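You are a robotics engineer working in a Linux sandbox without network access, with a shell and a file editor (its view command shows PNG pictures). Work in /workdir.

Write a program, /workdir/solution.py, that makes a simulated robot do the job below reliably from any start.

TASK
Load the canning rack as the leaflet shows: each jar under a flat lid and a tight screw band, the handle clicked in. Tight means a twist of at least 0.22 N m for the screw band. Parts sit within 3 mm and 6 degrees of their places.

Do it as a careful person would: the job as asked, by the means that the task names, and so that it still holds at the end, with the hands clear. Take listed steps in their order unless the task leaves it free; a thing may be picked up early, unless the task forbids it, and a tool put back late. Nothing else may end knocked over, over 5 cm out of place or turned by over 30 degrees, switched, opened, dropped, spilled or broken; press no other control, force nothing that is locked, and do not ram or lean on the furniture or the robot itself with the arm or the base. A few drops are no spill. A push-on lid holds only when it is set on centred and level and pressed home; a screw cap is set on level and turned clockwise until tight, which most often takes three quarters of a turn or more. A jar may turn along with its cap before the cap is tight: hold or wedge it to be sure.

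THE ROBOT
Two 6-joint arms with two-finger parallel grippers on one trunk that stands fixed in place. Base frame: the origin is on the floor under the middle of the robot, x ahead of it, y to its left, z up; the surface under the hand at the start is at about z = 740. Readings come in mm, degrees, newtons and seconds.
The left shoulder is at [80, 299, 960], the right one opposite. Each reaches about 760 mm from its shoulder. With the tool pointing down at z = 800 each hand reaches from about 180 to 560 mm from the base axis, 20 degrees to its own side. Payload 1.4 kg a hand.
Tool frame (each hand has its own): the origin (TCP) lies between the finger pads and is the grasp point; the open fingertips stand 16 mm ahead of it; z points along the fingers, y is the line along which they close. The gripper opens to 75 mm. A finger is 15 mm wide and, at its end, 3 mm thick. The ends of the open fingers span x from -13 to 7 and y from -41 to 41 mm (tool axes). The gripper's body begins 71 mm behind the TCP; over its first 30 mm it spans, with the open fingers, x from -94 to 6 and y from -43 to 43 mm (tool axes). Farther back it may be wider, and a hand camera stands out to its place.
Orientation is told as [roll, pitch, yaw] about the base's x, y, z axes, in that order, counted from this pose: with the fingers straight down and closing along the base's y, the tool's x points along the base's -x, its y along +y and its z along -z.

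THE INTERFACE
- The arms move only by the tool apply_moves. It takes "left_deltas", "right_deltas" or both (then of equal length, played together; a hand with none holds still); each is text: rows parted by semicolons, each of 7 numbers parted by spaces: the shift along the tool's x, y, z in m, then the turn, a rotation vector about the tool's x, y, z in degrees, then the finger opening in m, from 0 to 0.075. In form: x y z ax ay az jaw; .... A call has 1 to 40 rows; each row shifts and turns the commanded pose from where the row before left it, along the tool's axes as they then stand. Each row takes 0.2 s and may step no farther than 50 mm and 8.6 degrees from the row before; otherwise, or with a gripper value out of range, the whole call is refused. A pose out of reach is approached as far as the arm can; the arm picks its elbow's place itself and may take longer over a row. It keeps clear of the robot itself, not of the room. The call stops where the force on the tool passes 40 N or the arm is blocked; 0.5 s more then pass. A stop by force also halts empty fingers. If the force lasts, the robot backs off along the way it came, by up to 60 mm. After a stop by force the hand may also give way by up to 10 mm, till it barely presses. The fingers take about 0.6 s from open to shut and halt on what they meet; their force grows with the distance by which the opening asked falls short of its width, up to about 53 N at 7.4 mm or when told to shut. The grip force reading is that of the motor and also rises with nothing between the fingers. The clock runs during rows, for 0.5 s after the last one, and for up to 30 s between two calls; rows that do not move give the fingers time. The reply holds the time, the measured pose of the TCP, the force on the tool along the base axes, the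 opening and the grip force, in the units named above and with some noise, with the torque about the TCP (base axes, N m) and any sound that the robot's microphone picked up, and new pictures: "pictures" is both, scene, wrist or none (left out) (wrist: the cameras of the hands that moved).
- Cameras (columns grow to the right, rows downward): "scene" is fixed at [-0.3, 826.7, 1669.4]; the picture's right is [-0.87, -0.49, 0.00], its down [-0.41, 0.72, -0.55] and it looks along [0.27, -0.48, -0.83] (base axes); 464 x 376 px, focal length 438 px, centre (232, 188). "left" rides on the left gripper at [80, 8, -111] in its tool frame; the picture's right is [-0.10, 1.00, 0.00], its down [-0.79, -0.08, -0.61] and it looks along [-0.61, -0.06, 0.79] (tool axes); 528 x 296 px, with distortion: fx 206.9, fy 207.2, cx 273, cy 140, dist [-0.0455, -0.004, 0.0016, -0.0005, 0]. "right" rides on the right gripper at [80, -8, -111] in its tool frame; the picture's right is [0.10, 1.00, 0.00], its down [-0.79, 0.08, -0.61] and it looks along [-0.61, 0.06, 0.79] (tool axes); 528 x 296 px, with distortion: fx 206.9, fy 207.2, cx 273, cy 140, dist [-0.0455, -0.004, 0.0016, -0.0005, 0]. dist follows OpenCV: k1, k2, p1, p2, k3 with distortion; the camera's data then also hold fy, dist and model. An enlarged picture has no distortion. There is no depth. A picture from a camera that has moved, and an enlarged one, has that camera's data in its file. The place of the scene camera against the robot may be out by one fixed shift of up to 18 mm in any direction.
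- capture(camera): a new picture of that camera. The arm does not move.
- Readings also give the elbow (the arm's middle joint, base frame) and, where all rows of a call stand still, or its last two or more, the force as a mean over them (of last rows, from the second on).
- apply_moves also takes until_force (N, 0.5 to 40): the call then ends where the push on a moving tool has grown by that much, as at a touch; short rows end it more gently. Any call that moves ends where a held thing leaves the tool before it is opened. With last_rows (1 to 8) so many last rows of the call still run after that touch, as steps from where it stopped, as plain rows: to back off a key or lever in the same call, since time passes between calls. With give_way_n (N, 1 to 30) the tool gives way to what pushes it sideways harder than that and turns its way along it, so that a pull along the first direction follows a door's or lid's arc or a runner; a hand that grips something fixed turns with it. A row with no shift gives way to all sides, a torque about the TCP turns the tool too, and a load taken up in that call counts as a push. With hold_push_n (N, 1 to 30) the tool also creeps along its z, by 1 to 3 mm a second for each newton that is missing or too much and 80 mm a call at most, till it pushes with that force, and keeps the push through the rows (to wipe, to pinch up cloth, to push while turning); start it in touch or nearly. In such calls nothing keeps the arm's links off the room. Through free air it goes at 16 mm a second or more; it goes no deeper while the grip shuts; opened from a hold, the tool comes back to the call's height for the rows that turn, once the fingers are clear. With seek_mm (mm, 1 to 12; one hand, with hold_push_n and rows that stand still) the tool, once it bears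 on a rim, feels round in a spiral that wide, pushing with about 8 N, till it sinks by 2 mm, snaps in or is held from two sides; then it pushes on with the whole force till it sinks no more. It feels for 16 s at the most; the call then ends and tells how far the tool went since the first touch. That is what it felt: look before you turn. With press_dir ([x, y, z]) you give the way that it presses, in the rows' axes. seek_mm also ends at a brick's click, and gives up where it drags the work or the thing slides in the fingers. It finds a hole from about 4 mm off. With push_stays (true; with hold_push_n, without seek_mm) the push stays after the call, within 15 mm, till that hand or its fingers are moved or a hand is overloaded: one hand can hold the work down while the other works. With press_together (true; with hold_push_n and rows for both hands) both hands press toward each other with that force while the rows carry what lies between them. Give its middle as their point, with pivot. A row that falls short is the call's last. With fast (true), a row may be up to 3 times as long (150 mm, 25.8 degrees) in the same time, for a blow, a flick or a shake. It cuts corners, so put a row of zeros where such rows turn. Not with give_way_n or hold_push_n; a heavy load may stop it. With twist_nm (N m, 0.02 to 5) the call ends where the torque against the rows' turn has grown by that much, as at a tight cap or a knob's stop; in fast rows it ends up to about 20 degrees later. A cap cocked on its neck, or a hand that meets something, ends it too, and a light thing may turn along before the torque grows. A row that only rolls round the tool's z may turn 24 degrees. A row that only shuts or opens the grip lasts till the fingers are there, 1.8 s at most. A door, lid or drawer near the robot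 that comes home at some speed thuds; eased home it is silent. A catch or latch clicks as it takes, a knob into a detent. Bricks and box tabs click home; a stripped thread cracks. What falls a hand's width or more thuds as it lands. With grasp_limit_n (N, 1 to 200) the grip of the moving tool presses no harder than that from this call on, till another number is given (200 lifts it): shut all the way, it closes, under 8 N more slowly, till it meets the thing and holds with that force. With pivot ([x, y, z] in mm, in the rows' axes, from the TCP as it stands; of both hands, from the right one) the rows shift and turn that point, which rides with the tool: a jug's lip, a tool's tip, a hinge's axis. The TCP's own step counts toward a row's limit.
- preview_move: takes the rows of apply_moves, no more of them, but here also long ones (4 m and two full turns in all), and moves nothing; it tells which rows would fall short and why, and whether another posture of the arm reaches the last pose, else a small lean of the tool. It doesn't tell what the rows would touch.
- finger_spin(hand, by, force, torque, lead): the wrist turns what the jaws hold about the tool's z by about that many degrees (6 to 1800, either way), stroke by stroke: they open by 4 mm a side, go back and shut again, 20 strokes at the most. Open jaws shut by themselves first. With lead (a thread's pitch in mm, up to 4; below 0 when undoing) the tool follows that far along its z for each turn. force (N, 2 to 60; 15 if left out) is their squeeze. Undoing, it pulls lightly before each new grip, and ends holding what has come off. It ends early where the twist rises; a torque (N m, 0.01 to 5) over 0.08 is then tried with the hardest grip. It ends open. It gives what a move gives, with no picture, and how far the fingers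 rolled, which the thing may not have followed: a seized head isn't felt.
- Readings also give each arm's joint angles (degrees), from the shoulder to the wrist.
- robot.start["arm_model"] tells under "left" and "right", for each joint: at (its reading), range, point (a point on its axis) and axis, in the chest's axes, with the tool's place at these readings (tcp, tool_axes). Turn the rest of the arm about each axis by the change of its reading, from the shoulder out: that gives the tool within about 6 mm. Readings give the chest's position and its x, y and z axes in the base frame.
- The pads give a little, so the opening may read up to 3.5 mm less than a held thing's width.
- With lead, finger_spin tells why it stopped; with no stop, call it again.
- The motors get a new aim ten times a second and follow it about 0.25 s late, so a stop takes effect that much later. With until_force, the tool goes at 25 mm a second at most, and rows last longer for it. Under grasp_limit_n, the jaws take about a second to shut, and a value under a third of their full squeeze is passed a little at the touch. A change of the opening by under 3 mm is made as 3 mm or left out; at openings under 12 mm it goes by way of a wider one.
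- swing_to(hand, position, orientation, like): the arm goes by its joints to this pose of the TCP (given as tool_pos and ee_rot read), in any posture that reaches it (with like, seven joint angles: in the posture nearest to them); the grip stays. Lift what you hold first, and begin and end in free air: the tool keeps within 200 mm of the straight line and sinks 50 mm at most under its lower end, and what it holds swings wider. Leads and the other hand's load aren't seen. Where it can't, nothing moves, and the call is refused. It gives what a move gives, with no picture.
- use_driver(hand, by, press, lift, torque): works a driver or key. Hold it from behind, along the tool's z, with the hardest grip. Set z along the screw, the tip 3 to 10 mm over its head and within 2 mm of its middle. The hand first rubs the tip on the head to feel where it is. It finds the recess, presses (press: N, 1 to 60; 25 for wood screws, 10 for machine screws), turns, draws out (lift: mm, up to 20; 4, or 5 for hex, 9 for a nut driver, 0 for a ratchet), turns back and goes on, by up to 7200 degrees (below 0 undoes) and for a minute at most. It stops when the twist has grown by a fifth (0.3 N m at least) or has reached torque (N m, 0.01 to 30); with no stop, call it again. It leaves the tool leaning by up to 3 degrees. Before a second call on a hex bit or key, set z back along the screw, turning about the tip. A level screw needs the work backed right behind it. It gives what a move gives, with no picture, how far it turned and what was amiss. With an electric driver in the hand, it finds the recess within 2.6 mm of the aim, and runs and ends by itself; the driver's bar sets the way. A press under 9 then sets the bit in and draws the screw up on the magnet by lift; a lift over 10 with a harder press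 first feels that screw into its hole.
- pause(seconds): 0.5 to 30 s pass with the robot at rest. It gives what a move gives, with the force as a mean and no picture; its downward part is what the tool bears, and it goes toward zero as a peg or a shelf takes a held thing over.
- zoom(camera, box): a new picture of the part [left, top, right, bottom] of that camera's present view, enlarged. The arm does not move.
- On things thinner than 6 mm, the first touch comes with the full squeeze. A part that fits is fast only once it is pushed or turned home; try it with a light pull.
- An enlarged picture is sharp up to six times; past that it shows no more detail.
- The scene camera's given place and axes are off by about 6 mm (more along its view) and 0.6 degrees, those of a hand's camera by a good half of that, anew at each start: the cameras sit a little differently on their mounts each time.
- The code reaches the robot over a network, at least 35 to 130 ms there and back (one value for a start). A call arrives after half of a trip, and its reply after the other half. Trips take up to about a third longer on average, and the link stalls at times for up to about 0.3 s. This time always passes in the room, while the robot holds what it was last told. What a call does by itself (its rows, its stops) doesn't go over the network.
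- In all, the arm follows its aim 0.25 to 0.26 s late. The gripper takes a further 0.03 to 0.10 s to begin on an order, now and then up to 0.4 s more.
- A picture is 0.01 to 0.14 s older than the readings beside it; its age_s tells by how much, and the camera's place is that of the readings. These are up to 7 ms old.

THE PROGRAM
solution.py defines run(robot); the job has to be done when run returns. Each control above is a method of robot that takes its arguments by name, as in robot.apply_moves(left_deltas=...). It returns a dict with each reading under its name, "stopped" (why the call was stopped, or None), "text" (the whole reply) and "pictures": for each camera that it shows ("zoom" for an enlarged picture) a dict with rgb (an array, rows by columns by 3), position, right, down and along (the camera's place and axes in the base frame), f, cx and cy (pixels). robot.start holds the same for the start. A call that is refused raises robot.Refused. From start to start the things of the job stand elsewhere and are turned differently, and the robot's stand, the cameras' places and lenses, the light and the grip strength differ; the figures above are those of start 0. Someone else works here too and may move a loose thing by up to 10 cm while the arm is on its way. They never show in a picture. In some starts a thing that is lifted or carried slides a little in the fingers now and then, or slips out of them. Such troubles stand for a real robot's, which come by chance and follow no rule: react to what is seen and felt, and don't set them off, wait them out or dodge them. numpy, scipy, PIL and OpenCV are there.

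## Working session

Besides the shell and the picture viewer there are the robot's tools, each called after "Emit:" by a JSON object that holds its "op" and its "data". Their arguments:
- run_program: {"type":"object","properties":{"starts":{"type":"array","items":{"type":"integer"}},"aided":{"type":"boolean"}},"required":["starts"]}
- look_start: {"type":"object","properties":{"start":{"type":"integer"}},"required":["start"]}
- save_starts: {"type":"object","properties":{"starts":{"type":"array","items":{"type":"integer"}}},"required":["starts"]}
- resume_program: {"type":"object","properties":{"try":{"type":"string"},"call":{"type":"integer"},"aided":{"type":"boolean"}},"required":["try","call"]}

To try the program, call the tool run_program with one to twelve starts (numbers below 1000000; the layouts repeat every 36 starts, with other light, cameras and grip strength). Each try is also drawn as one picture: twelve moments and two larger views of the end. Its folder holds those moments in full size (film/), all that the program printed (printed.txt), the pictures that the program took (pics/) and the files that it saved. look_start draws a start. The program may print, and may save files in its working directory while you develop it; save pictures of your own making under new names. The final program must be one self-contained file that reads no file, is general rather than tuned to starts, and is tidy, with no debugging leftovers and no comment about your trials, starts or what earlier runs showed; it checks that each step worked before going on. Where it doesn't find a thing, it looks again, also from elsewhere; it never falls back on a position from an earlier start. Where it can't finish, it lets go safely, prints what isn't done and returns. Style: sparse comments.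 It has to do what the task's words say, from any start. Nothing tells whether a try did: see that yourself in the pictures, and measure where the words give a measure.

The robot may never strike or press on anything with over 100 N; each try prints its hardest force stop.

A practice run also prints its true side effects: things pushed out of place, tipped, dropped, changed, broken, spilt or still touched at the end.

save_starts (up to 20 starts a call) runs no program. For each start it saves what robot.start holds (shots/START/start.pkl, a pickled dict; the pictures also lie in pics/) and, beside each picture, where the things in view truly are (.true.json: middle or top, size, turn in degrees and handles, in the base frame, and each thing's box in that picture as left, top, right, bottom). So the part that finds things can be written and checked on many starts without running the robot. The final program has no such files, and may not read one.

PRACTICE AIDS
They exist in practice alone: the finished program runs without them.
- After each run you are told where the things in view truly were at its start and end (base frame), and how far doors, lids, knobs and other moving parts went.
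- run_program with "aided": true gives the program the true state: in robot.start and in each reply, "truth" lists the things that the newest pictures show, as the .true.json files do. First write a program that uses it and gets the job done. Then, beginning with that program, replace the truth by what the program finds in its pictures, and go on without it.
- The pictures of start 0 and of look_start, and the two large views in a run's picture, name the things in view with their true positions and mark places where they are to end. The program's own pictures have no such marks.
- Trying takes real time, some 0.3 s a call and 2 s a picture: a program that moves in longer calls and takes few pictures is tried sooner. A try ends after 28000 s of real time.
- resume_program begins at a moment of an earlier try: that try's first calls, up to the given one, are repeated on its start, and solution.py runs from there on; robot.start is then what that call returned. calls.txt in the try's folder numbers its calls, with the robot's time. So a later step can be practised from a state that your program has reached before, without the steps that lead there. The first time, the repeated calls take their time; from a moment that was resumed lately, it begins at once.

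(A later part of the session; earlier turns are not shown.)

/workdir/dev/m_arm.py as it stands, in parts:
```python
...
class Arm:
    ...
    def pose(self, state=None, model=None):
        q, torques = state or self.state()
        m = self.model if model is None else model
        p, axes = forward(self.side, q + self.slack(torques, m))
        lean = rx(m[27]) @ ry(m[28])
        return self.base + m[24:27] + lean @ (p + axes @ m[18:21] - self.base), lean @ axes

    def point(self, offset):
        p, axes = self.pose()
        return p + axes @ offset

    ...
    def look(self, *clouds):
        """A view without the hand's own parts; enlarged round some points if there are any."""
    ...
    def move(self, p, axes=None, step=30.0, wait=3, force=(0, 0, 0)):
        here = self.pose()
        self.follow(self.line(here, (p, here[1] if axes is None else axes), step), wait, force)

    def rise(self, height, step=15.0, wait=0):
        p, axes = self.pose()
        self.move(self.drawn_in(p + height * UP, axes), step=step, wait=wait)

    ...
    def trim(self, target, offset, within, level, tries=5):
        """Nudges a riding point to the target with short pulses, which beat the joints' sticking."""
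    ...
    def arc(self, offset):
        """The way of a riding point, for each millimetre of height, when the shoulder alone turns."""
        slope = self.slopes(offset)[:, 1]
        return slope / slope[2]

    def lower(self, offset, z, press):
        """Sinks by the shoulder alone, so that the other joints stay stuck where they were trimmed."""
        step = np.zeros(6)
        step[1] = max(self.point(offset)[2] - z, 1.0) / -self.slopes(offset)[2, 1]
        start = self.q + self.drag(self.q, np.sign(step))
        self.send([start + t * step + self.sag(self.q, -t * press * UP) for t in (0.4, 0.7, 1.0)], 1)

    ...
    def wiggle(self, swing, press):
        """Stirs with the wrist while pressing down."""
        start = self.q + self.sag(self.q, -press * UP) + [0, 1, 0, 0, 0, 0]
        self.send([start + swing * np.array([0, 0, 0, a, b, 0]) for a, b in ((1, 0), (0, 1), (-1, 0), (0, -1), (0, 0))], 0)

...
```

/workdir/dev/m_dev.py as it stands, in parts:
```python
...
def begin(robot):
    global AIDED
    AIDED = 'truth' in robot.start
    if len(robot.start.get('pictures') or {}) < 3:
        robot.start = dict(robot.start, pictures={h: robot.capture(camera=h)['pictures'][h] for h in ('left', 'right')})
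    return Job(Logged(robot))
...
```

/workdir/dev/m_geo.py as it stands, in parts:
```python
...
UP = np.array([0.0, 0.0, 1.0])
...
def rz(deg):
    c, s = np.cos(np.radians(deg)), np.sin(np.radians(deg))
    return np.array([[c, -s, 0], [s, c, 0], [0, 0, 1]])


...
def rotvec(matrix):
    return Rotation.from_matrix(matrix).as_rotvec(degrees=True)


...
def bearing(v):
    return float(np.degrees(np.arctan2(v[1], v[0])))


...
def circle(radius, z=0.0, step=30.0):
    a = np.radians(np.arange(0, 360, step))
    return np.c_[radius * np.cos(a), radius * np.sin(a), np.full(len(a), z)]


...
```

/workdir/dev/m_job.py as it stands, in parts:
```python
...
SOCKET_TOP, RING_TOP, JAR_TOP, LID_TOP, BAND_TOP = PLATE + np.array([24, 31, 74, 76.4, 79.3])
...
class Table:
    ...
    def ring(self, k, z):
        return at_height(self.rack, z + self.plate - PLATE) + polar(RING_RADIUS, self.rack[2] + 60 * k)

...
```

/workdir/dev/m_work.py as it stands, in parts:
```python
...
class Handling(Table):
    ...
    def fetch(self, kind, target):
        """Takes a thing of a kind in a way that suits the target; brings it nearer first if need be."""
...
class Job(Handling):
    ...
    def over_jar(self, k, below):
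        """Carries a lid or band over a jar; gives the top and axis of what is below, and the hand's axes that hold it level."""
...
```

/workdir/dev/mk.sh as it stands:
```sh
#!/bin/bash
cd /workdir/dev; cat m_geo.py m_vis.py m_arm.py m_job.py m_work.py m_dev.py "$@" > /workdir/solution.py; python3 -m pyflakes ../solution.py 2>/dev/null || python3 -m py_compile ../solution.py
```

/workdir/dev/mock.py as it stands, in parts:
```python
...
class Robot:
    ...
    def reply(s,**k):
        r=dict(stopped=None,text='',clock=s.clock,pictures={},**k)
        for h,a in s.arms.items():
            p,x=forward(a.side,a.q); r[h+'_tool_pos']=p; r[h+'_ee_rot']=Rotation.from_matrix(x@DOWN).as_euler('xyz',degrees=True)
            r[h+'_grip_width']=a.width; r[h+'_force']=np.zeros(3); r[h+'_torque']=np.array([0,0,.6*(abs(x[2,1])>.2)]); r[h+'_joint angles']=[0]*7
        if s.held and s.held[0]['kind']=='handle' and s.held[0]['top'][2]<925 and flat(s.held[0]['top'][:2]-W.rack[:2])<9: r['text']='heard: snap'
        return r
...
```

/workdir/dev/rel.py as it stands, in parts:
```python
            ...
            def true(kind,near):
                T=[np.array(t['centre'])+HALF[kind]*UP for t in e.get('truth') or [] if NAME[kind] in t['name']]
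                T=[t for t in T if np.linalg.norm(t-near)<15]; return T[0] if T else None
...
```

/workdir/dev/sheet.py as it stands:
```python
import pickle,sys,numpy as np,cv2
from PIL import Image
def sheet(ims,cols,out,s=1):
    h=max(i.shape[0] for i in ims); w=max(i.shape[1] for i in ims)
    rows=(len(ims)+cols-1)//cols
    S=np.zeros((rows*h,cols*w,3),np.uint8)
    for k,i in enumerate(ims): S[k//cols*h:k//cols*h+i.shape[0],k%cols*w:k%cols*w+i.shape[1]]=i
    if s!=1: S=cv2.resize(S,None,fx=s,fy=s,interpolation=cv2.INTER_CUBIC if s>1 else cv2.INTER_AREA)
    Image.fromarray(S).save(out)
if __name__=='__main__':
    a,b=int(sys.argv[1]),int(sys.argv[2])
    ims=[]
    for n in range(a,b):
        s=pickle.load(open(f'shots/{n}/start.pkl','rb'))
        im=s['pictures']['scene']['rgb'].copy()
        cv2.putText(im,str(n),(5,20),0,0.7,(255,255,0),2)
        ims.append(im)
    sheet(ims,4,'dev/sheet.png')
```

```bash
cd /workdir/dev; sed -n 381,720p m_work.py; cat tools.py rel.py pl.py sq.py
```

```text
    def retake(self, k, kind, top, axis):
        """Takes a lid or band that sits askew off its jar again."""
        thing = Thing(kind, top, 1.0, axis)
        self.things.append(thing)
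        try:
            self.pick(self.left, thing, TILTS)
        finally:
            self.things = [t for t in self.things if t is not thing]
            if self.hold:
                self.stage[k] = JAR if kind == "lid" else LID
                self.hold.origin = np.mean([t.place for t in self.loose("post")] or [top], 0)
        raise Failed(f"the {kind} sat askew on its jar")

    def load_lid(self, k):
        arm = self.left
        self.fetch("lid", self.ring(k, JAR_TOP))
        hold = self.hold
        mouth, _, axes = self.over_jar(k, "jar")
        tips = max(hold.axis @ (hold.top - [x, 0, 15.5]) for x in (-6, 5))
        rest = mouth + max(2.4, tips) * UP
        for _ in range(3):
            off = arm.land(rest, hold.top, axes, 6.0, 0.6, 1.0)
            self.log("lid at", tips, off)  #D
            if flat(off) < 1.4 and off[2] < 4:
                break
            rest[2] += np.clip(off[2], -3, 3)
        self.stage[k] = LID
        self.release(arm, 60.0)
        arm.jaw = 75.0
        arm.rise(45, 8.0, 3)
        found = self.locate(arm, "lid", mouth + 2.4 * UP, 14, 3.0)
        self.log("lid off", found and (found[0] - mouth, lean_of(found[1])))  #D
        if found is None:
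            self.review(k)
        elif lean_of(found[1]) > 3.5:
            self.retake(k, "lid", *found)

    def load_band(self, k):
        """Hooks the band's low side over the lid, draws it back till it bears there, and lets it down level."""
        arm = self.left
        self.fetch("band", self.ring(k, JAR_TOP))
        lid, axis, axes = self.over_jar(k, "lid")
        if lean_of(axis) > 5:
            self.put_down(arm, self.resting_places())
            self.retake(k, "lid", lid, axis)
        foot = self.hold.foot

        def pose(out, shift, depth, lean):
            leaning = rot(lean * np.cross(UP, out)) @ axes
            return lid + shift * out - depth * UP - leaning @ foot, leaning

        ahead = polar(1, bearing(axes[:, 1]) - 90)
        out = ahead if arm.reaches(*pose(ahead, 4, -12, 7), 1.0) else -ahead
        off = arm.land(lid + 4 * out - UP, foot, pose(out, 0, 0, 7)[1], 9.0, 0.9, 2.0)
        self.log("hook", out @ ahead, self.hold.tilt, off @ rz(bearing(out)))  #D
        arm.follow([pose(out, shift, 3, 7) for shift in (2, 0, -2)], 1, -3 * UP - 1.2 * out)
        self.log("  drawn", (arm.point(foot) - lid) @ rz(bearing(out)))  #D
        arm.follow([pose(out, -1, depth, lean) for depth, lean in ((4, 5), (6, 3), (7, 1), (8, 0))], 1, -4 * UP - out)
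        self.log("  level", (arm.point(foot) - lid) @ rz(bearing(out)))  #D
        arm.move(*pose(out, 0, 8, 0), wait=0, force=-4 * UP)
        arm.wiggle(1.0, 4.0)
        self.log("  wiggled", (arm.point(foot) - lid) @ rz(bearing(out)))  #D
        arm.move(arm.pose()[0], wait=0)
        self.stage[k] = BAND
        self.release(arm, 70.0)
        top = self.check_band(k, lid + 7 * UP)
        self.log("  rests", top - lid)  #D
        self.screw(k, top)

    def check_band(self, k, guess):
        """Where the top of a band on its jar is; it is taken off again if it has not got down to the thread."""
        found = self.locate(self.left, "band", guess, 10, 5.0)
        if found is None:
            self.left.rise(35)
            self.review(k)
            raise Failed("the band does not show on its jar")
        height, level = found[0][2] - self.ring(k, BAND_TOP)[2], lean_of(found[1]) < 4.5
        if level and height < 3:
            self.stage[k] = THREADED
        elif self.stage[k] == BAND and (height > 9 or not level):
            self.left.rise(35)
            self.retake(k, "band", *found)
        return found[0]

    def band_pose(self, place, yaw, tilt, roll, top):
        """The tool's pose when it holds a band whose jar leans in its ring, standing on the edge of its foot."""
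        lean, a = rot(polar(roll, yaw)), np.radians(abs(roll))
        along = place[2] - self.plate - (29.5 - 28 * np.sin(a)) / np.cos(a)
        axes = lean @ tool(yaw, tilt)
        return at_height(place, self.plate + 29.5) + along * lean[:, 2] - axes @ top, axes

    def stroke_range(self, place, tilt, roll=0.0):
        """The yaws between which the hand can turn a band, with the jar leaning sideways by roll."""
        arm, obstacles, ends = self.left, self.obstacles(place), []
        for way in (1, -1):
            turn = -5
            while turn < 95:
                pose = self.band_pose(place, arm.heading(place) + way * (turn + 5), tilt, roll, grip_point("band", tilt))
                if not arm.reaches(*pose) or self.gap(arm, [pose], obstacles, 66, False) < 6:
                    break
                turn += 5
            ends.append(arm.heading(place) + way * turn)
        return ends

    def swivel(self, place, yaw, tilt, wait):
        """Turns the open hand about a band."""
        arm, top = self.left, grip_point("band", tilt)
        poses = arm.line((arm.point(top), arm.pose()[1]), (place, tool(yaw, tilt)), 12, 8.0)
        arm.follow([(p - axes @ top, axes) for p, axes in poses], wait)

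    def surround(self, k, place, yaw, tilt):
        """Brings the open fingers round a band on its jar; gives where its top truly is."""
        arm, top, axes = self.left, grip_point("band", tilt), tool(yaw, tilt)
        if np.linalg.norm(arm.point(top) - place) < 14:
            self.swivel(place, yaw, tilt, 3)
        else:
            arm.jaw = 75.0
            self.travel(arm, place + 35 * UP - axes @ top, axes)
        return self.check_band(k, place)

    def take_band(self, place, yaw, tilt):
        """Grips a band on its jar; gives where its top lies in the tool's axes."""
        arm, top = self.left, grip_point("band", tilt)
        if np.linalg.norm(arm.point(top) - place) > 7 or abs(rotvec(arm.pose()[1] @ tool(yaw, tilt).T)).max() > 5:
            self.swivel(place, yaw, tilt, 2)
        arm.trim(place, top, 1.3, 2.0, 3)
        self.log("regrip", arm.point(top) - place)  #D
        arm.grip(0.0)
        if not self.holding(arm, "band"):
            raise Failed("the fingers missed the band on its jar")
        p, axes = arm.pose()
        return (place - p) @ axes * [1, 0, 1]

    def screw(self, k, place=None):
        """Turns a band down its thread stroke by stroke, till it is seated and then tight."""
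        arm, seat = self.left, self.ring(k, BAND_TOP)
        ranges = {tilt: self.stroke_range(seat, tilt) for tilt in TILTS}
        tilt = max(ranges, key=lambda t: ranges[t][0] - ranges[t][1] - 1.5 * abs(t - 5))
        (start, end), place, last = ranges[tilt], seat + 3 * UP if place is None else place, 99
        self.log("strokes", tilt, start - end)  #D
        for _ in range(int(1500 / max(start - end, 90))):
            place = self.surround(k, place, start, tilt)
            height = place[2] - seat[2]
            self.log("band height", height)  #D
            if height < 0.8 or (height < 3 and last - height < (start - end) / 250):
                if self.tighten(k, place):
                    return
                place = self.surround(k, place, start, tilt)
            top, last = self.take_band(place, start, tilt), height
            place = place - np.clip(height, 0, (start - end) / 80) * UP
            yaws = np.linspace(start, end, int((start - end) / 7.5) + 2)[1:]
            arm.follow([self.band_pose(place, yaw, tilt, 0, top) for yaw in yaws], 1, -12 * UP)
            self.log("stroke", arm.point(top) - place, self.twist(top))  #D
            arm.move(arm.pose()[0], wait=0)
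            self.release(arm, 70.0)
        raise Failed("the band does not go down its thread")

    def twist(self, top):
        """The torque that the hand feels about the band."""
        reply, axes = self.left.reply, self.left.pose()[1]
        return np.array(reply["left_torque"]) - np.cross(axes @ top, reply["left_force"]) / 1000

    def tighten(self, k, place):
        """Wedges the jar by leaning it in its ring, so that it can't turn along, and twists the band."""
        arm = self.left
        plans = [(min(a - b, 80) - 0.5 * abs(tilt - 5), tilt, way, (a + b) / 2, min(a - b, 80) / 2)
                 for tilt in TILTS for way in (1, -1) for a, b in [self.stroke_range(place, tilt, 16 * way)]]
        _, tilt, way, middle, half = max(plans)
        start, end = middle + half, middle - half
        self.log("wedge plan", tilt, way, start - end)  #D
        top = self.take_band(place, start, tilt)
        self.log("before", self.peek(place))  #D
        yaw, moment, twist = start - 10, 0.0, 0.0
        arm.follow([self.band_pose(place, start - 10 * t, tilt, 13 * way * t, top) for t in np.linspace(0.2, 1, 5)], 1, -12 * UP)
        while twist < TWIST and yaw > end + 12:
            axis = arm.pose()[1] @ (UP @ tool(0, tilt))
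            roll, moment, yaw = way * np.clip(lean_of(axis) + 1, 14, 19), min(moment + 0.15, 0.75), yaw - 4
            arm.follow([self.band_pose(place, y, tilt, roll, top) for y in (yaw + 2, yaw)], 1, -12 * UP, polar(way * moment, yaw))
            twist = self.twist(top) @ axis
            self.log("wedge", yaw - start, lean_of(axis), twist, self.peek(place))  #D
        arm.follow([self.band_pose(place, yaw - 12 * t * t, tilt, 13 * way * (1 - t), top) for t in np.linspace(0.1, 1, 7)], 1, -5 * UP)
        arm.move(place - tool(yaw - 14, tilt) @ top, tool(yaw - 14, tilt), wait=1)
        self.release(arm, 70.0)
        if twist < TWIST:
            return False
        arm.jaw = 75.0
        arm.rise(40, 12.0, 3)
        found = self.locate(arm, "band", place, 12)
        self.log("tight", found and (found[0] - self.ring(k, BAND_TOP), lean_of(found[1])), self.peek(place))  #D
        if found and lean_of(found[1]) < 4 and found[0][2] < self.ring(k, BAND_TOP)[2] + 3:
            self.stage[k] = TIGHT
        return self.stage[k] == TIGHT

    def find_socket(self, yaw):
        """Looks past the held rod for the hole in the middle of the rack."""
        arm, hold = self.left, self.hold
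        axes = tool(yaw, hold.tilt)
        for attempt, aside in enumerate((16, -24, 28, -12)):
            self.travel(arm, self.socket() + rz(yaw) @ [min(25 - 3 * hold.tilt, 0), aside, 80] - axes @ hold.foot, axes)
            self.track(self.rack_view(arm, 125))
            hole = measure_socket(arm.look(self.socket() + circle(24)), self.socket())
            self.log("socket", hole is not None and hole - self.socket())  #D
            if hole is not None:
                return hole
            if attempt == 1:
                self.find_rack()
        self.find_rack()
        return self.socket()

    def push_home(self, hole, tip, axes):
        """Pushes ever harder, as long as the rod stays in the socket, till it is heard to snap in."""
        arm = self.left
        for force in (8, 12, 16, 20, 25):
            p = arm.point(tip)
            arm.follow([(p - depth * UP - axes @ tip, axes) for depth in (2, 4)], 2, -force * UP)
            self.log("push", force, arm.point(tip) - hole, arm.snapped)  #D
            if arm.snapped or flat(arm.point(tip) - hole) > 9:
                break
        arm.move(arm.pose()[0], wait=1)

    def load_handle(self):
        arm = self.left
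        self.fetch("handle", self.socket() + 170 * UP)
        hold, tip, level = self.hold, self.hold.foot, None
        yaw = self.stance(arm, "handle", self.socket() + 170 * UP, [hold.tilt], 20, 64, top=hold.top)[1]
        hole, axes = self.find_socket(yaw), tool(yaw, hold.tilt)
        self.travel(arm, hole + 28 * UP - axes @ tip, axes)
        view = arm.look(arm.point(tip) + circle(18, -8), arm.point(tip) + circle(18, 70))
        seen, share = measure_rod(view, arm.point(tip), axes @ hold.axis)
        self.log("rod", hold.tilt, (seen - arm.point(tip)) @ rz(yaw), share, view.free(view.project(seen - 8 * UP)))  #D
        if share > 0.6:
            shift = (seen - arm.point(tip)) @ rz(yaw) * [view.free(view.project(seen - 8 * UP)), 1, 0]
            tip = tip + (rz(yaw) @ shift) @ axes
        arm.snapped = False
        for shift in [np.zeros(3)] + sorted(lattice(2.2, 6.6, 2.2, 0), key=lambda s: np.hypot(s[0], 1.8 * s[1])):
            spot = hole + rz(yaw) @ shift + (level or 0) * UP
            off = arm.land(spot, tip, axes, 5.0 if level else 10.0, 0.5, 2.5) + spot - hole
            arm.wiggle(1.5, 7.0)
            depth = (arm.point(tip) - hole)[2]
            self.log("land", shift, off @ rz(yaw), depth)  #D
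            if depth < min(level or 0, off[2]) - 4 or depth < -9:
                self.push_home(hole, tip, axes)
                if arm.snapped:
                    return self.leave_handle()
                arm.rise(40, 8.0)
            else:
                level = level or off[2]
            if not self.holding(arm, "handle"):
                break
        raise Failed("the handle does not go into its socket")

    def leave_handle(self):
        self.handle_in = True
        self.things.append(Thing("handle", at_height(self.rack, KNOB_TOP)))
        self.release(self.left)
        self.left.rise(60)

    def review(self, k):
        """Looks what a ring holds, and takes that as its stage."""
        arm, seen = self.left, EMPTY
        self.find_rack()
        for yaw in (0, 45, -45):
            top = self.ring(k, JAR_TOP)
            self.aim_at(arm, top, yaw, 0, 200, JAR_TOP + (110 if self.hold else 50))
            view = arm.look(top + circle(48, 8), top + circle(48, -10))
            for stage, kind, z in ((BAND, "band", BAND_TOP + 3), (LID, "lid", LID_TOP), (JAR, "jar", JAR_TOP)):
                centre, axes, share = measure(view, kind, self.ring(k, z), 10)
                if share > 0.55 and coloured_like(view, kind, centre, axes, True):
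                    seen = max(seen, stage)
            if seen >= min(self.stage[k], BAND):
                break
        self.log("review", k, self.stage[k], seen)  #D
        if seen != min(self.stage[k], BAND):
            self.stage[k] = seen

    def step(self):
        """Does the next thing that the leaflet asks for; far rings come before near ones."""
        if not self.prepared:
            return self.prepare()
        k = min(range(6), key=lambda k: (min(self.stage[k], LID) + (self.stage[k] == TIGHT), -self.stage[k],
                                         -self.left.distance(self.ring(k, 0))))
        self.save(); self.log("==", k, self.stage)  #D
        if self.stage[k] == TIGHT:
            return self.load_handle()
        (self.load_jar, self.load_lid, self.load_band, self.screw, self.screw)[self.stage[k]](k)

    def work(self):
        """Goes on step by step; gives the reason if it gets no further."""
        best, troubles = 0, 0
        while not self.handle_in:
            try:
                self.step()
                reason = "the steps do not hold"
            except (Failed, self.left.robot.Refused) as trouble:
                reason = str(trouble)
                self.log("TROUBLE", reason)  #D
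                if self.hold and self.hold.kind == "handle" and self.left.snapped:
                    self.attempt(self.leave_handle)
                else:
                    self.attempt(self.recover)
            progress = sum(self.stage) + self.prepared
            best, troubles = max(best, progress), 0 if progress > best else troubles + 1
            if troubles > 7:
                return reason

    def attempt(self, action):
        try:
            action()
        except (Failed, self.left.robot.Refused) as trouble:
            self.log("TROUBLE in", action.__name__, trouble)  #D
            return False
        return True

    def withdraw(self):
        """Puts down what is still held and takes the hand clear."""
        arm = self.working
        if self.hold:
            self.attempt(lambda: self.put_down(arm, self.resting_places()))
        if arm.jaw < 75:
            self.attempt(lambda: self.release(arm))
        self.attempt(lambda: self.park(arm))

    def missing(self):
        counts = [(sum(s < stage for s in self.stage), what) for stage, what in
                  ((JAR, "jars to load"), (LID, "lids to set on"), (TIGHT, "bands to screw tight"))]
        return [f"{n} {what}" for n, what in counts if n] + ["the handle to click in"] * (not self.handle_in)


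def run(robot):
    job = Job(robot)
    job = begin(robot)  #D
    reason = job.work()
    job.withdraw()
    job.log("end", job.stage, job.handle_in)  #D
    if not job.handle_in:
        print(f"Not done, as {reason}. Still left: {', '.join(job.missing())}.")
import pickle,glob,json,numpy as np,cv2,sys
from PIL import Image
sys.path.insert(0,'/workdir/dev')
from sheet import sheet
np.set_printoptions(precision=2,suppress=True,linewidth=170)
def rundir(n): return glob.glob('/workdir/runs/'+('%03d_start%d'%n if isinstance(n,tuple) else '%03d_*'%int(n)))[0]
def loadpic(f):
    d=json.load(open(f[:-4]+'.json')); d={k:(np.array(v) if isinstance(v,list) else v) for k,v in d.items()}
    d['rgb']=np.array(Image.open(f).convert('RGB')); d['file']=f; return d
def loadlog(n,pics=True):
    d=rundir(n); f=open(d+'/log.pkl','rb'); L=[]
    while True:
        try: L.append(pickle.load(f))
        except EOFError: break
    if pics:
        files={c:sorted(glob.glob(d+f'/pics/*_{c}.png'),key=lambda s:int(s.split('/')[-1].split('_')[0])) for c in ['scene','left','right','zoom']}
        for e in L:
            for c,p in e[3]['pictures'].items():
                if files[c]: p['file']=files[c].pop(0)
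    return L
def rgb(p):
    if 'rgb' not in p: p['rgb']=np.array(Image.open(p['file']).convert('RGB'))
    return p
def show(ims,cols=2,s=1): sheet(ims,cols,'/workdir/dev/sheet.png',s)
def pose_of(r,h):
    from scipy.spatial.transform import Rotation
    return np.array(r[h+'_tool_pos']),Rotation.from_euler('xyz',r[h+'_ee_rot'],degrees=True).as_matrix()@np.diag([-1.,1,-1])
from tools import *
exec(open('m_geo.py').read()); exec(open('m_vis.py').read())
import re
def vecs(l): return [np.array(x.split(),float) for x in re.findall(r'\[(.*?)\]',l)]
NAME={'jar':'jelly','lid':'flat','band':'band'}; HALF={'jar':37,'lid':2.4,'band':7}
def samples(run,starts):
  for s in starts:
    L=loadlog((run,s)); N=open(rundir((run,s))+'/notes.txt').read().splitlines()
    for i,l in enumerate(N):
        if ' target ' in l and ' hold ' in N[i-1]:
            n=int(l.split()[0]); below=l.split()[3]; held={'jar':'lid','lid':'band'}[below]; e=L[n][3]; p,ax=e['note']['pose']
            c=vecs(l)[0]; h0,h=[p+ax@v for v in vecs(N[i-1])[:2]]
            def true(kind,near):
                T=[np.array(t['centre'])+HALF[kind]*UP for t in e.get('truth') or [] if NAME[kind] in t['name']]
                T=[t for t in T if np.linalg.norm(t-near)<15]; return T[0] if T else None
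            yield dict(s=s,n=n,below=below,held=held,c=c,h=h,h0=h0,tc=true(below,c),th=true(held,h),pic=e['pictures']['zoom'],cam=e['note']['camera'],p=p,ax=ax,width=e['note']['width'],tilt=np.degrees(np.arccos(-ax[2,2])),R=rz(bearing(ax[:,1])-90))
if __name__=='__main__':
  S=[d for d in samples(21,(0,1,2,4,6,7,9,12,13,17)) if d['tc'] is not None and d['th'] is not None]
  for below in ('jar','lid'):
    print(below)
    rows=np.array([np.r_[d['s'],d['tilt'],(d['c']-d['tc'])@d['R'],(d['h']-d['th'])@d['R'],((d['c']-d['h'])-(d['tc']-d['th']))@d['R'],((d['c']-d['h0'])-(d['tc']-d['th']))@d['R']] for d in S if d['below']==below])
    rows=rows[np.argsort(rows[:,1])]
    if below=='lid': print(rows.round(1))
    for lo,hi in ((-20,14),(14,27),(27,50)):
        r=rows[(rows[:,1]>lo)&(rows[:,1]<=hi)]
        if len(r): print(lo,hi,len(r),'\n  mean',r[:,2:].mean(0).round(1),'\n  sd  ',r[:,2:].std(0).round(1))
from tools import *
# pl.py run[:start] cols scale [from to] : wrist/zoom pictures of a log, labelled with call numbers
a=sys.argv[1].split(':'); L=loadlog((int(a[0]),int(a[1])) if len(a)>1 else int(a[0]))
sel=sys.argv[4:]
def want(n):
    if not sel: return True
    for s in sel:
        if '-' in s:
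            x,y=s.split('-')
            if int(x)<=n<=int(y): return True
        elif int(s)==n: return True
ims=[]
for n,name,kw,r in L[1:]:
    for c,p in r['pictures'].items():
        if (c!='scene' or sel) and want(n):
            im=rgb(p)['rgb'].copy(); cv2.putText(im,str(n),(4,16),0,.55,(0,255,255),2); ims.append(im)
show(ims[:30],int(sys.argv[2]),float(sys.argv[3]))
from tools import *
exec(open('m_geo.py').read())
def sequence(run,s,a0,b0,hand='left'):
    L=loadlog((run,s),False); side=SIDE[hand]
    p,a=pose_of(L[0][3],hand)
    for n,name,kw,r in L[1:]:
        if name=='swing_to' and kw['hand']==hand: p=np.array(kw['position']); a=Rotation.from_euler('xyz',kw['orientation'],degrees=True).as_matrix()@DOWN
        if name=='apply_moves' and hand+'_deltas' in kw:
            for row in kw[hand+'_deltas'].split(';'):
                v=np.array(row.split(),float); p=p+a@v[:3]*1000; a=a@rot(v[3:6])
            P,A=pose_of(r,hand); q=inverse(side,P,A); qc=inverse(side,p,a)
            if a0<=n<=b0: print(n,len(kw[hand+'_deltas'].split(';')),P,'q',q,'lead',qc-q,np.array(r.get(hand+'_mean force',r[hand+'_force'])).round(0))
        elif a0<=n<=b0: print(n,name,[(t['name'][-4:],t['centre'],t['tilt']) for t in r.get('truth',[]) if t['centre'][2]>780 and flat(np.array(t['centre'])-P)<60])
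if __name__=='__main__': sequence(*map(int,sys.argv[1:5]),*sys.argv[5:])
```

```bash
cd /workdir/dev; grep -l "seek_mm" *.py old/*/*.py 2>/dev/null; grep -h "seek_mm" *.py | head; grep -l "finger_spin" *.py; ls ../runs | wc -l; ls ../runs | cut -c1-3 | uniq -c; grep -h -i -E "seek|spiral|felt" ../runs/*/notes.txt ../runs/*/printed.txt | head -20
```

```text
t2.py
    r = arm.robot.apply_moves(left_deltas=';'.join(['0 0 0 0 0 0 0'] * 10), hold_push_n=25, seek_mm=6, press_dir=down, pictures='none'); arm.take(r)
54
      1 002
      1 003
      1 004
      3 005
      1 006
      1 007
      1 008
      1 009
      1 010
      1 011
      1 012
      1 013
      1 014
      1 015
     10 016
      3 017
      3 018
      6 019
      6 020
     10 021
204 295s seek [32.8 -7.3 -0.8] (0.20 1.40 8.30)
370 520s seek [13.2 -4.7 -2.4] (1.80 -0.40 7.90)
155 222s seek [18.9 -0.1 -0.8] (3.30 0.10 5.40)
```

```bash
cd /workdir; for s in 0 6; do echo "=== $s"; grep -n -A14 -E "target lid" runs/021_start$s/notes.txt | cut -c1-170 | grep -v travel | head -90; done
```

```text
=== 0
209:301 461s target lid [483.3 252.0 820.5] [2.8 2.0 -2.2] 0.98 [-0.23 -0.15 0.00]
210-307 470s hook 1.00 19.94 [2.0 1.4 2.7]
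211-308 471s   drawn [1.8 0.9 1.8]
212-309 473s   level [1.6 0.3 3.1]
213-311 475s   wiggled [1.8 0.7 3.0]
214-314 477s locate band [459.7 257.3 840.4] 0.63 2.57 True
216-317 480s locate band [458.0 257.1 849.9] 0.71 2.88 True
217-317 480s pick left band [458.0 257.1 849.9] (2.70 -6.10 10)
218-321 486s at [-1.37 -0.69 -0.95]
219-322 487s width 0.00
220-322 487s TROUBLE the fingers missed the band
221-324 490s == 5 (2 2 2 2 2 3)
222-324 490s strokes 5 190.00
--
252:369 562s target lid [480.2 252.1 821.7] [-0.4 2.0 -1.0] 1.01 [0.3 2.6 0.0]
253-374 569s hook 1.00 11.06 [0.2 -0.2 3.4]
254-375 570s   drawn [-3.1 -0.0 1.5]
255-376 572s   level [-2.0 0.2 1.6]
256-378 574s   wiggled [-1.8 0.9 1.6]
257-381 576s locate band [478.7 253.7 829.8] 0.98 0.52 True
258-381 576s   rests [-1.5 1.6 8.1]
259-381 576s strokes 5 190.00
260-383 580s locate band [477.8 252.0 829.9] 0.93 0.30 True
261-383 580s band height 4.40
262-386 584s regrip [-1.7 0.9 -0.6]
263-388 592s stroke [1.9 0.8 0.0] [0.08 -0.24 0.06]
264-392 600s locate band [477.9 251.5 827.4] 0.93 0.26 True
265-392 600s band height 1.88
266-392 600s regrip [0.66 0.78 0.67]
--
292:440 660s target lid [477.6 337.7 820.7] [0.2 2.6 -2.0] 1.02 [-0.1 1.5 0.0]
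293-444 666s hook 1.00 9.39 [1.0 -0.3 3.3]
294-445 668s   drawn [2.8 0.2 2.5]
295-446 669s   level [2.7 0.2 3.0]
296-448 672s   wiggled [3.0 0.5 2.8]
297-451 674s locate band [473.6 334.1 823.5] 0.45 18.78 True
299-454 678s track 7 [-0.80 0.06 -0.07] 746.96
303-460 689s review 0 3 2
304-460 689s TROUBLE the band does not show on its jar
305-462 692s == 0 (2 2 2 2 2 5)
--
313:470 706s target lid [476.4 337.8 821.4] [-0.2 2.7 -2.0] 1.00 [0.2 2.8 0.0]
314-478 716s hook 1.00 9.91 [-0.2 -0.6 3.0]
315-479 718s   drawn [0.3 0.9 2.0]
316-480 720s   level [0.2 -0.4 2.4]
317-482 722s   wiggled [0.3 1.2 1.9]
318-485 724s locate band [474.6 338.8 829.7] 1.00 0.35 True
319-485 724s   rests [-1.8 1.0 8.3]
320-485 724s strokes 5 190.00
321-487 728s locate band [474.4 337.0 830.0] 0.97 0.28 True
322-487 728s band height 3.78
323-488 729s regrip [0.60 -0.87 0.52]
324-490 737s stroke [0.28 0.50 -0.09] [0.10 -0.06 0.06]
325-494 745s locate band [473.7 336.1 827.2] 0.97 0.34 True
326-494 745s band height 0.95
327-497 749s regrip [-1.37 -0.22 -0.30]
--
353:541 815s target lid [411.0 207.4 821.9] [3.2 2.6 -1.5] 0.99 [0.09 0.15 0.00]
354-548 824s hook 1.00 33.62 [-0.8 -0.9 1.5]
355-549 826s   drawn [0.22 -0.11 0.87]
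356-550 827s   level [0.6 -0.5 1.5]
357-552 830s   wiggled [3.5 0.4 1.3]
358-555 832s locate band [398.6 213.6 829.1] 0.47 4.76 True
360-558 837s track 7 [-0.09 0.96 0.10] 746.09
364-564 848s review 4 3 0
365-564 848s TROUBLE the band does not show on its jar
366-566 852s == 4 (5 2 2 2 0 5)
=== 6
263:426 625s target lid [543.1 134.0 822.7] [-1.05 1.45 -0.36] 0.97 [-0.13 0.28 0.00]
264-431 632s hook 1.00 42.73 [-0.33 -0.00 0.93]
265-432 633s   drawn [-3.3 0.7 -2.9]
266-433 635s   level [-3.5 -1.0 -5.6]
267-435 637s   wiggled [-3.6 -1.4 -5.8]
268-438 639s locate band [541.0 132.2 830.2] 0.89 0.26 True
269-438 639s   rests [-2.1 -1.8 7.5]
270-438 639s strokes 10 190.00
271-440 642s locate band [542.8 130.5 830.6] 0.96 0.18 True
272-440 642s band height 4.65
273-441 644s regrip [-0.65 0.55 -1.07]
274-443 652s stroke [-0.55 1.27 0.25] [0.19 0.09 0.05]
275-447 660s locate band [541.7 132.1 827.6] 0.97 0.06 True
276-447 660s band height 1.62
277-450 664s regrip [-1.4 0.1 -3.4]
--
299:493 723s target lid [556.2 216.7 823.1] [-0.38 -0.01 0.04] 1.00 [0.49 -0.25 0.00]
300-497 729s hook 1.00 41.78 [-0.86 0.62 0.35]
301-498 731s   drawn [1.26 0.49 -0.10]
302-499 732s   level [1.33 -0.07 1.07]
303-501 735s   wiggled [0.23 0.86 0.63]
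304-504 737s locate band [550.5 218.6 833.9] 0.44 11.05 False
306-507 742s track 7 [-1.23 -0.39 -0.10] 746.33
310-513 753s review 0 3 0
311-513 753s TROUBLE the band does not show on its jar
312-515 756s == 0 (0 2 2 2 2 5)
```

```bash
cd /workdir/dev; cat rs.py; cat t4.py | head -50; python3 - <<'E'
import json,glob
f=glob.glob('/workdir/shots/0/pics/*scene*.true.json')[0]
for t in json.load(open(f))[:40] if isinstance(json.load(open(f)),list) else json.load(open(f))['things']: print({k:v for k,v in t.items() if k!='box'})
E
grep -h "width" ../runs/021_start*/notes.txt | awk '{print $4}' | sort -n | uniq -c | awk '{printf "%s:%s ",$2,$1}'
```

```text
import sys,glob,numpy as np
from PIL import Image
sys.path.insert(0,'/workdir/dev')
from sheet import sheet
# rs.py run cols scale idx...
run=glob.glob(f'/workdir/runs/{sys.argv[1]}_*')[0]
fs=sorted(glob.glob(run+'/pics/*.png'))
fs=[f for f in fs if not f.split('/')[-1].startswith('000_')]
sel=[]
for a in sys.argv[4:]:
    if ':' in a:
        x,y=a.split(':'); sel+=fs[int(x) if x else None:int(y) if y else None]
    else: sel.append(fs[int(a)])
if not sel: sel=fs
print([s.split('/')[-1] for s in sel])
sheet([np.array(Image.open(f).convert('RGB')) for f in sel],int(sys.argv[2]),'/workdir/dev/sheet.png',float(sys.argv[3]))
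def handle(job):
    arm = job.left
    job.fetch('handle', job.socket() + 170 * UP); hold = job.hold
    yaw = job.yaw_for(job.socket() + 170 * UP); axes = tool(yaw, hold.tilt); tip = hold.foot()
    job.log('tilt', hold.tilt, hold.top, hold.axis)
    job.travel(arm, job.socket() + 70 * UP - polar(max(0, 3 * hold.tilt - 40), yaw) - axes @ tip, axes)
    job.track(job.rack_view(arm)); socket = job.socket()
    c, share = measure_socket(arm.look(socket + circle(20)), socket); job.log('socket', c - socket, share)
    if share > 0.6: socket = c
    job.travel(arm, socket + 30 * UP - axes @ tip, axes)
    view = arm.look(socket + circle(16), arm.point(tip) + circle(16, 100))
    c, share = measure_socket(view, socket); job.log('socket', c - socket, share)
    if share > 0.6: socket = c
    c, share = measure_rod(view, arm.point(tip), axes @ hold.axis); job.log('rod', c - arm.point(tip), share)
    if share > 0.6 and view.free(view.project(c - 6 * UP)): tip = (c - arm.pose()[0]) @ arm.pose()[1]
    arm.look(arm.point(hold.top) + circle(25), arm.point(hold.top) + circle(25, -120))
    z = 0
    for i, d in enumerate([np.zeros(3)] * 2 + [polar(0.8, a) for a in range(0, 360, 60)] + [polar(1.6, a) for a in range(0, 360, 36)]):
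        off = arm.land(socket + d + z * UP, tip, axes, 5.0, 0.35, 2.5) + d + z * UP
        job.log('land', d, off, arm.reply['left_force'])
        if i < 2: arm.look(socket + circle(16), socket + circle(16, 40))
        start = arm.q.copy()
        arm.send([start + arm.sag(start, -7 * UP) + [0, 1, 0, a, b, 0] for a, b in ((1.5, 0), (0, 1.5), (-1.5, 0), (0, -1.5), (0, 0))], 0)
        now = arm.point(tip) - socket; job.log('   wiggle', now, arm.reply['left_force'])
        if now[2] < min(z, off[2]) - 2.5 or now[2] < -7: break
        z = off[2] if i == 0 else z
    else:
        raise Failed('no hole')
    for f in (8, 14, 20, 26, 31):
        p = arm.point(tip)
        arm.follow([(p - dz * UP - axes @ tip, axes) for dz in (2, 4)], 2, -f * UP)
        job.log('push', f, arm.point(tip) - socket, arm.reply['left_force'], arm.clicks, lean_of(arm.pose()[1] @ hold.axis))
        if arm.clicks: break
    arm.move(arm.pose()[0], wait=1); job.log('eased', arm.point(tip) - socket)
    top = arm.point(hold.top); job.release(arm); arm.rise(55, wait=4)
    job.locate(arm, 'handle', top, 10, 10.0); job.track(job.rack_view(arm))
def run(robot):
    job = begin(robot)
    if not guarded(job, job.prepare): return
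    job.log('things',[(t.kind,t.place,t.merit) for t in job.things])
    job.spots = [t.place for t in job.loose('lid')]
    k = job.rings()[int(robot.start['left_tool_pos'][0] * 10) % 6]
    guarded(job, job.load_jar, k) and guarded(job, job.load_lid, k) and guarded(job, job.load_band, k)
    if job.hold or job.left.width < 74: job.release(job.left); job.left.rise(50)
    guarded(job, handle, job)
    job.save(); job.log('end')
{'name': 'canning rack', 'centre': [404.0, 290.0, 759.0], 'size': [246.0, 246.0, 38.0], 'yaw': -88.0, 'tilt': 0, 'foot_top_z': [740.0, 778.0]}
{'name': 'filled jelly jar', 'centre': [262.0, 701.0, 787.0], 'size': [56.0, 56.0, 74.0], 'yaw': 49.0, 'tilt': 0, 'foot_top_z': [750.0, 824.0]}
{'name': 'flat jar lid', 'centre': [268.0, 80.0, 770.0], 'size': [49.0, 49.0, 5.0], 'yaw': 180.0, 'tilt': 0, 'foot_top_z': [768.0, 772.0]}
{'name': 'filled jelly jar', 'centre': [273.0, 593.0, 787.0], 'size': [56.0, 56.0, 74.0], 'yaw': -125.0, 'tilt': 0, 'foot_top_z': [750.0, 824.0]}
{'name': 'flat jar lid', 'centre': [268.0, -10.0, 770.0], 'size': [49.0, 49.0, 5.0], 'yaw': 180.0, 'tilt': 0, 'foot_top_z': [768.0, 772.0]}
{'name': 'filled jelly jar', 'centre': [295.0, 499.0, 787.0], 'size': [56.0, 56.0, 74.0], 'yaw': -10.0, 'tilt': 0, 'foot_top_z': [750.0, 824.0]}
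{'name': 'flat jar lid', 'centre': [268.0, -100.0, 770.0], 'size': [49.0, 49.0, 5.0], 'yaw': 180.0, 'tilt': 0, 'foot_top_z': [768.0, 772.0]}
{'name': 'filled jelly jar', 'centre': [403.0, 739.0, 787.0], 'size': [56.0, 56.0, 74.0], 'yaw': 65.0, 'tilt': 0, 'foot_top_z': [750.0, 824.0]}
{'name': 'flat jar lid', 'centre': [352.0, 80.0, 770.0], 'size': [49.0, 49.0, 5.0], 'yaw': 180.0, 'tilt': 0, 'foot_top_z': [768.0, 772.0]}
{'name': 'filled jelly jar', 'centre': [418.0, 625.0, 787.0], 'size': [56.0, 56.0, 74.0], 'yaw': -91.0, 'tilt': 0, 'foot_top_z': [750.0, 824.0]}
{'name': 'flat jar lid', 'centre': [352.0, -10.0, 770.0], 'size': [49.0, 49.0, 5.0], 'yaw': 180.0, 'tilt': 0, 'foot_top_z': [768.0, 772.0]}
{'name': 'filled jelly jar', 'centre': [380.0, 511.0, 787.0], 'size': [56.0, 56.0, 74.0], 'yaw': 75.0, 'tilt': 0, 'foot_top_z': [750.0, 824.0]}
{'name': 'flat jar lid', 'centre': [352.0, -100.0, 770.0], 'size': [49.0, 49.0, 5.0], 'yaw': 180.0, 'tilt': 0, 'foot_top_z': [768.0, 772.0]}
{'name': 'screw band', 'centre': [436.0, 80.0, 757.0], 'size': [55.0, 54.0, 14.0], 'yaw': -180.0, 'tilt': 0, 'foot_top_z': [750.0, 764.0]}
{'name': 'screw band', 'centre': [357.0, 28.0, 757.0], 'size': [55.0, 54.0, 14.0], 'yaw': 122.0, 'tilt': 0, 'foot_top_z': [750.0, 764.0]}
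{'name': 'screw band', 'centre': [393.0, -95.0, 757.0], 'size': [55.0, 54.0, 14.0], 'yaw': -131.0, 'tilt': 0, 'foot_top_z': [750.0, 764.0]}
0.00:15 2.40:1 46.30:3 46.40:15 46.50:8 46.60:5 46.70:2 46.80:11 46.90:6 47.00:3 47.10:4 47.20:3 52.80:2 52.90:1 53.00:1 53.40:2 53.60:2 53.70:2 53.80:1 53.90:1 54.00:2 54.20:1 54.30:4 54.40:11 54.50:2 54.60:16 54.70:4 54.80:4 54.90:10 55.00:10 55.10:3 55.20:1 
```

```bash
cd /workdir/dev; head -5 ../runs/021_start0/calls.txt | cut -c1-150; sed -n 285,300p ../runs/021_start0/calls.txt | cut -c1-100; grep -h " == " ../runs/021_start0/notes.txt | head -20; ls ../runs/021_start0
```

```text
1 0.8 s swing_to
2 1.6 s swing_to
3 4.5 s apply_moves
4 6.7 s apply_moves
5 6.8 s zoom
285 437.1 s apply_moves
286 437.2 s capture
287 440.7 s apply_moves
288 440.8 s zoom
289 444.6 s apply_moves
290 444.7 s capture
291 447.9 s apply_moves
292 448.0 s zoom
293 449.4 s apply_moves
294 450.9 s apply_moves
295 452.1 s apply_moves
296 453.7 s apply_moves
297 455.0 s apply_moves
298 456.5 s apply_moves
299 457.9 s apply_moves
300 461.3 s apply_moves
47 75s == 5 (0 0 0 0 0 0)
67 106s == 0 (0 0 0 0 0 1)
85 136s == 4 (1 0 0 0 0 1)
103 166s == 1 (1 0 0 0 1 1)
121 191s == 3 (1 1 0 0 1 1)
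140 219s == 2 (1 1 0 1 1 1)
159 247s == 5 (1 1 1 1 1 1)
175 272s == 0 (1 1 1 1 1 2)
195 303s == 4 (2 1 1 1 1 2)
215 333s == 1 (2 1 1 1 2 2)
238 366s == 3 (2 2 1 1 2 2)
265 404s == 2 (2 2 1 2 2 2)
282 428s == 5 (2 2 2 2 2 2)
324 490s == 5 (2 2 2 2 2 3)
342 517s == 5 (2 2 2 2 2 3)
355 541s == 5 (2 2 2 2 2 2)
429 644s == 0 (2 2 2 2 2 5)
462 692s == 0 (2 2 2 2 2 5)
522 787s == 4 (5 2 2 2 2 5)
566 852s == 4 (5 2 2 2 0 5)
calls.txt
film
film.png
log.pkl
notes.txt
pics
printed.txt
solution.py
states.pkl
```

```bash
cd /workdir/dev; python3 pl.py 21:0 4 0.8 301 314 317 369 381 440 451 470 485 541 555 2>&1 | tail -3
```

```text
(no output)
```

View /workdir/dev/sheet.png

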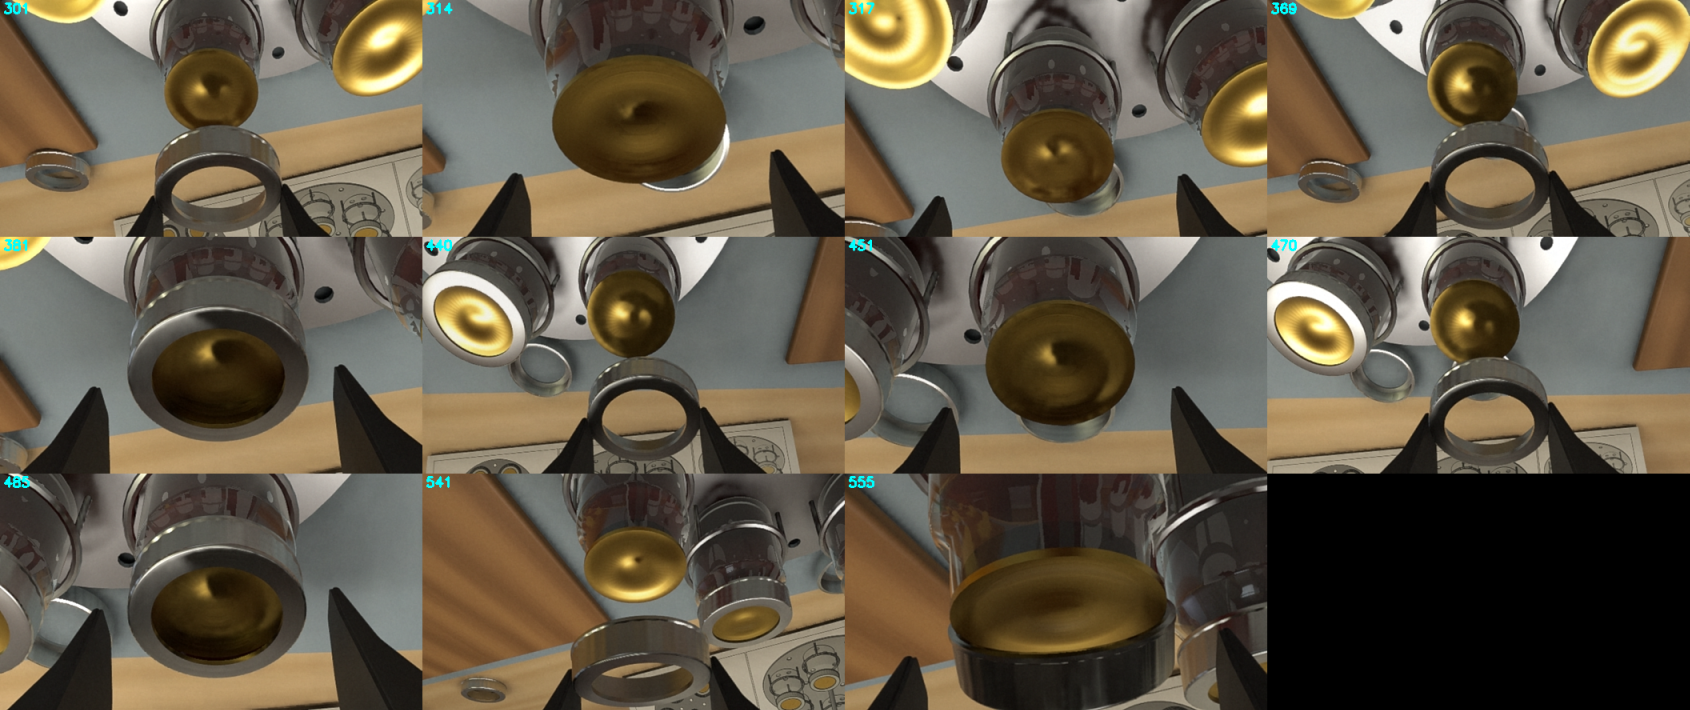

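```bash
cd /workdir/dev; cat > res.py <<'E'
import sys,pickle,base64,glob,subprocess,zlib
# res.py driver.py run:start:call ... : builds a solution that restores the saved state of these moments (chosen by the tool's position)
states={}
for a in sys.argv[2:]:
    run,s,n=map(int,a.split(':')); d=glob.glob('/workdir/runs/%03d_start%d'%(run,s))[0]
    f=open(d+'/states.pkl','rb'); st=None
    while True:
        try: m,x=pickle.load(f)
        except EOFError: break
        if m==n: st=x
    assert st is not None,a
    states[a]=st
blob=base64.b64encode(zlib.compress(pickle.dumps(states))).decode()
open('/tmp/_state.py','w').write(f'''
import base64, zlib
def resumed(robot):
    job = begin(robot); S = pickle.loads(zlib.decompress(base64.b64decode("{blob}")))
    key = min(S, key=lambda k: np.linalg.norm(S[k]['left']['read'][0] - robot.start['left_tool_pos']))
    job.restore(S[key]); job.log('resumed', key); return job
''')
subprocess.run(['./mk.sh','/tmp/_state.py',sys.argv[1]])
E
cat > x1.py <<'E'
def run(robot):
    job = resumed(robot); arm = job.left; k = 5
    job.fetch("band", job.ring(k, JAR_TOP))
    lid, axis, axes = job.over_jar(k, "lid")
    foot = job.hold.foot; R = rz(bearing(axes[:, 1]) - 90)
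    for dx, dy in [(-2,0),(-1,0),(0,0),(1,0),(2,0),(-3,0),(-4,0),(-5,0),(-6,0),(-2,1),(-2,2),(-2,3),(-2,-1),(-2,-2),(-2,-3),(-2,0)]:
        d = R @ [dx, dy, 0]
        arm.move(lid + d + 9 * UP - axes @ foot, axes, 15.0, 2)
        arm.trim(lid + d + 2 * UP + 5 * arm.arc(foot), foot, 0.4, 2.0, 6)
        arm.look(lid + circle(36, 22), lid + circle(36, -4))
        job.log('over', dx, dy, (arm.point(foot) - lid) @ R, rotvec(arm.pose()[1] @ axes.T))
        arm.lower(foot, lid[2] - 3, 2.0)
        arm.look(lid + circle(36, 22), lid + circle(36, -4))
        job.log('  landed', (arm.point(foot) - lid) @ R, arm.reply['left_force'])
        if arm.point(foot)[2] > lid[2] - 1:
            arm.wiggle(1.0, 2.0)
            job.log('  wiggled', (arm.point(foot) - lid) @ R, arm.reply['left_force'])
        arm.rise(10, 4.0, 1)
E
python3 res.py x1.py 21:0:282
```

```text
(no output)
```

Emit:
{"op": "resume_program", "data": {"try": "021_start0", "call": 282, "aided": true}}

```text
start 0: the program ran to its end; ended at 644 s after 193 calls; force stops 0; side effects: rack band is still touched; picture: runs/022_start0/film.png
truly, at the start (base frame, mm): canning rack middle [404.0, 290.0, 759.0], turned -88.0 degrees; filled jelly jar middle [262.0, 701.0, 787.0], turned 49.0 degrees; flat jar lid middle [268.0, 80.0, 770.0], turned 180.0 degrees; filled jelly jar middle [273.0, 593.0, 787.0], turned -125.0 degrees; flat jar lid middle [268.0, -10.0, 770.0], turned 180.0 degrees; filled jelly jar middle [295.0, 499.0, 787.0], turned -10.0 degrees; flat jar lid middle [268.0, -100.0, 770.0], turned 180.0 degrees; filled jelly jar middle [403.0, 739.0, 787.0], turned 65.0 degrees; flat jar lid middle [352.0, 80.0, 770.0], turned 180.0 degrees; filled jelly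 jar middle [418.0, 625.0, 787.0], turned -91.0 degrees; flat jar lid middle [352.0, -10.0, 770.0], turned 180.0 degrees; filled jelly jar middle [380.0, 511.0, 787.0], turned 75.0 degrees; flat jar lid middle [352.0, -100.0, 770.0], turned 180.0 degrees; screw band middle [436.0, 80.0, 757.0], turned -180.0 degrees; screw band middle [357.0, 28.0, 757.0], turned 122.0 degrees; screw band middle [393.0, -95.0, 757.0], turned -131.0 degrees
truly, at the end (base frame, mm): canning rack middle [404.0, 290.0, 759.0], turned -88.0 degrees; filled jelly jar middle [409.0, 206.0, 784.0], turned -13.0 degrees; flat jar lid middle [330.0, 330.0, 821.0], turned -127.0 degrees; filled jelly jar middle [333.0, 246.0, 784.0], turned 169.0 degrees; flat jar lid middle [400.0, 377.0, 821.0], turned -112.0 degrees; filled jelly jar middle [330.0, 330.0, 784.0], turned -47.0 degrees; flat jar lid middle [476.0, 337.0, 821.0], turned -115.0 degrees; filled jelly jar middle [477.0, 251.0, 792.0], turned 7.0 degrees; flat jar lid middle [333.0, 246.0, 821.0], turned -139.0 degrees; filled jelly jar middle [476.0, 337.0, 784.0], turned -130.0 degrees; flat jar lid middle [409.0, 206.0, 821.0], turned -118.0 degrees; filled jelly jar middle [400.0, 377.0, 784.0], turned 49.0 degrees; flat jar lid middle [477.0, 251.0, 829.0], turned -177.0 degrees; screw band middle [436.0, 80.0, 757.0], turned -180.0 degrees; screw band middle [357.0, 28.0, 757.0], turned 122.0 degrees; screw band middle [393.0, -95.0, 757.0], turned -131.0 degrees
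```

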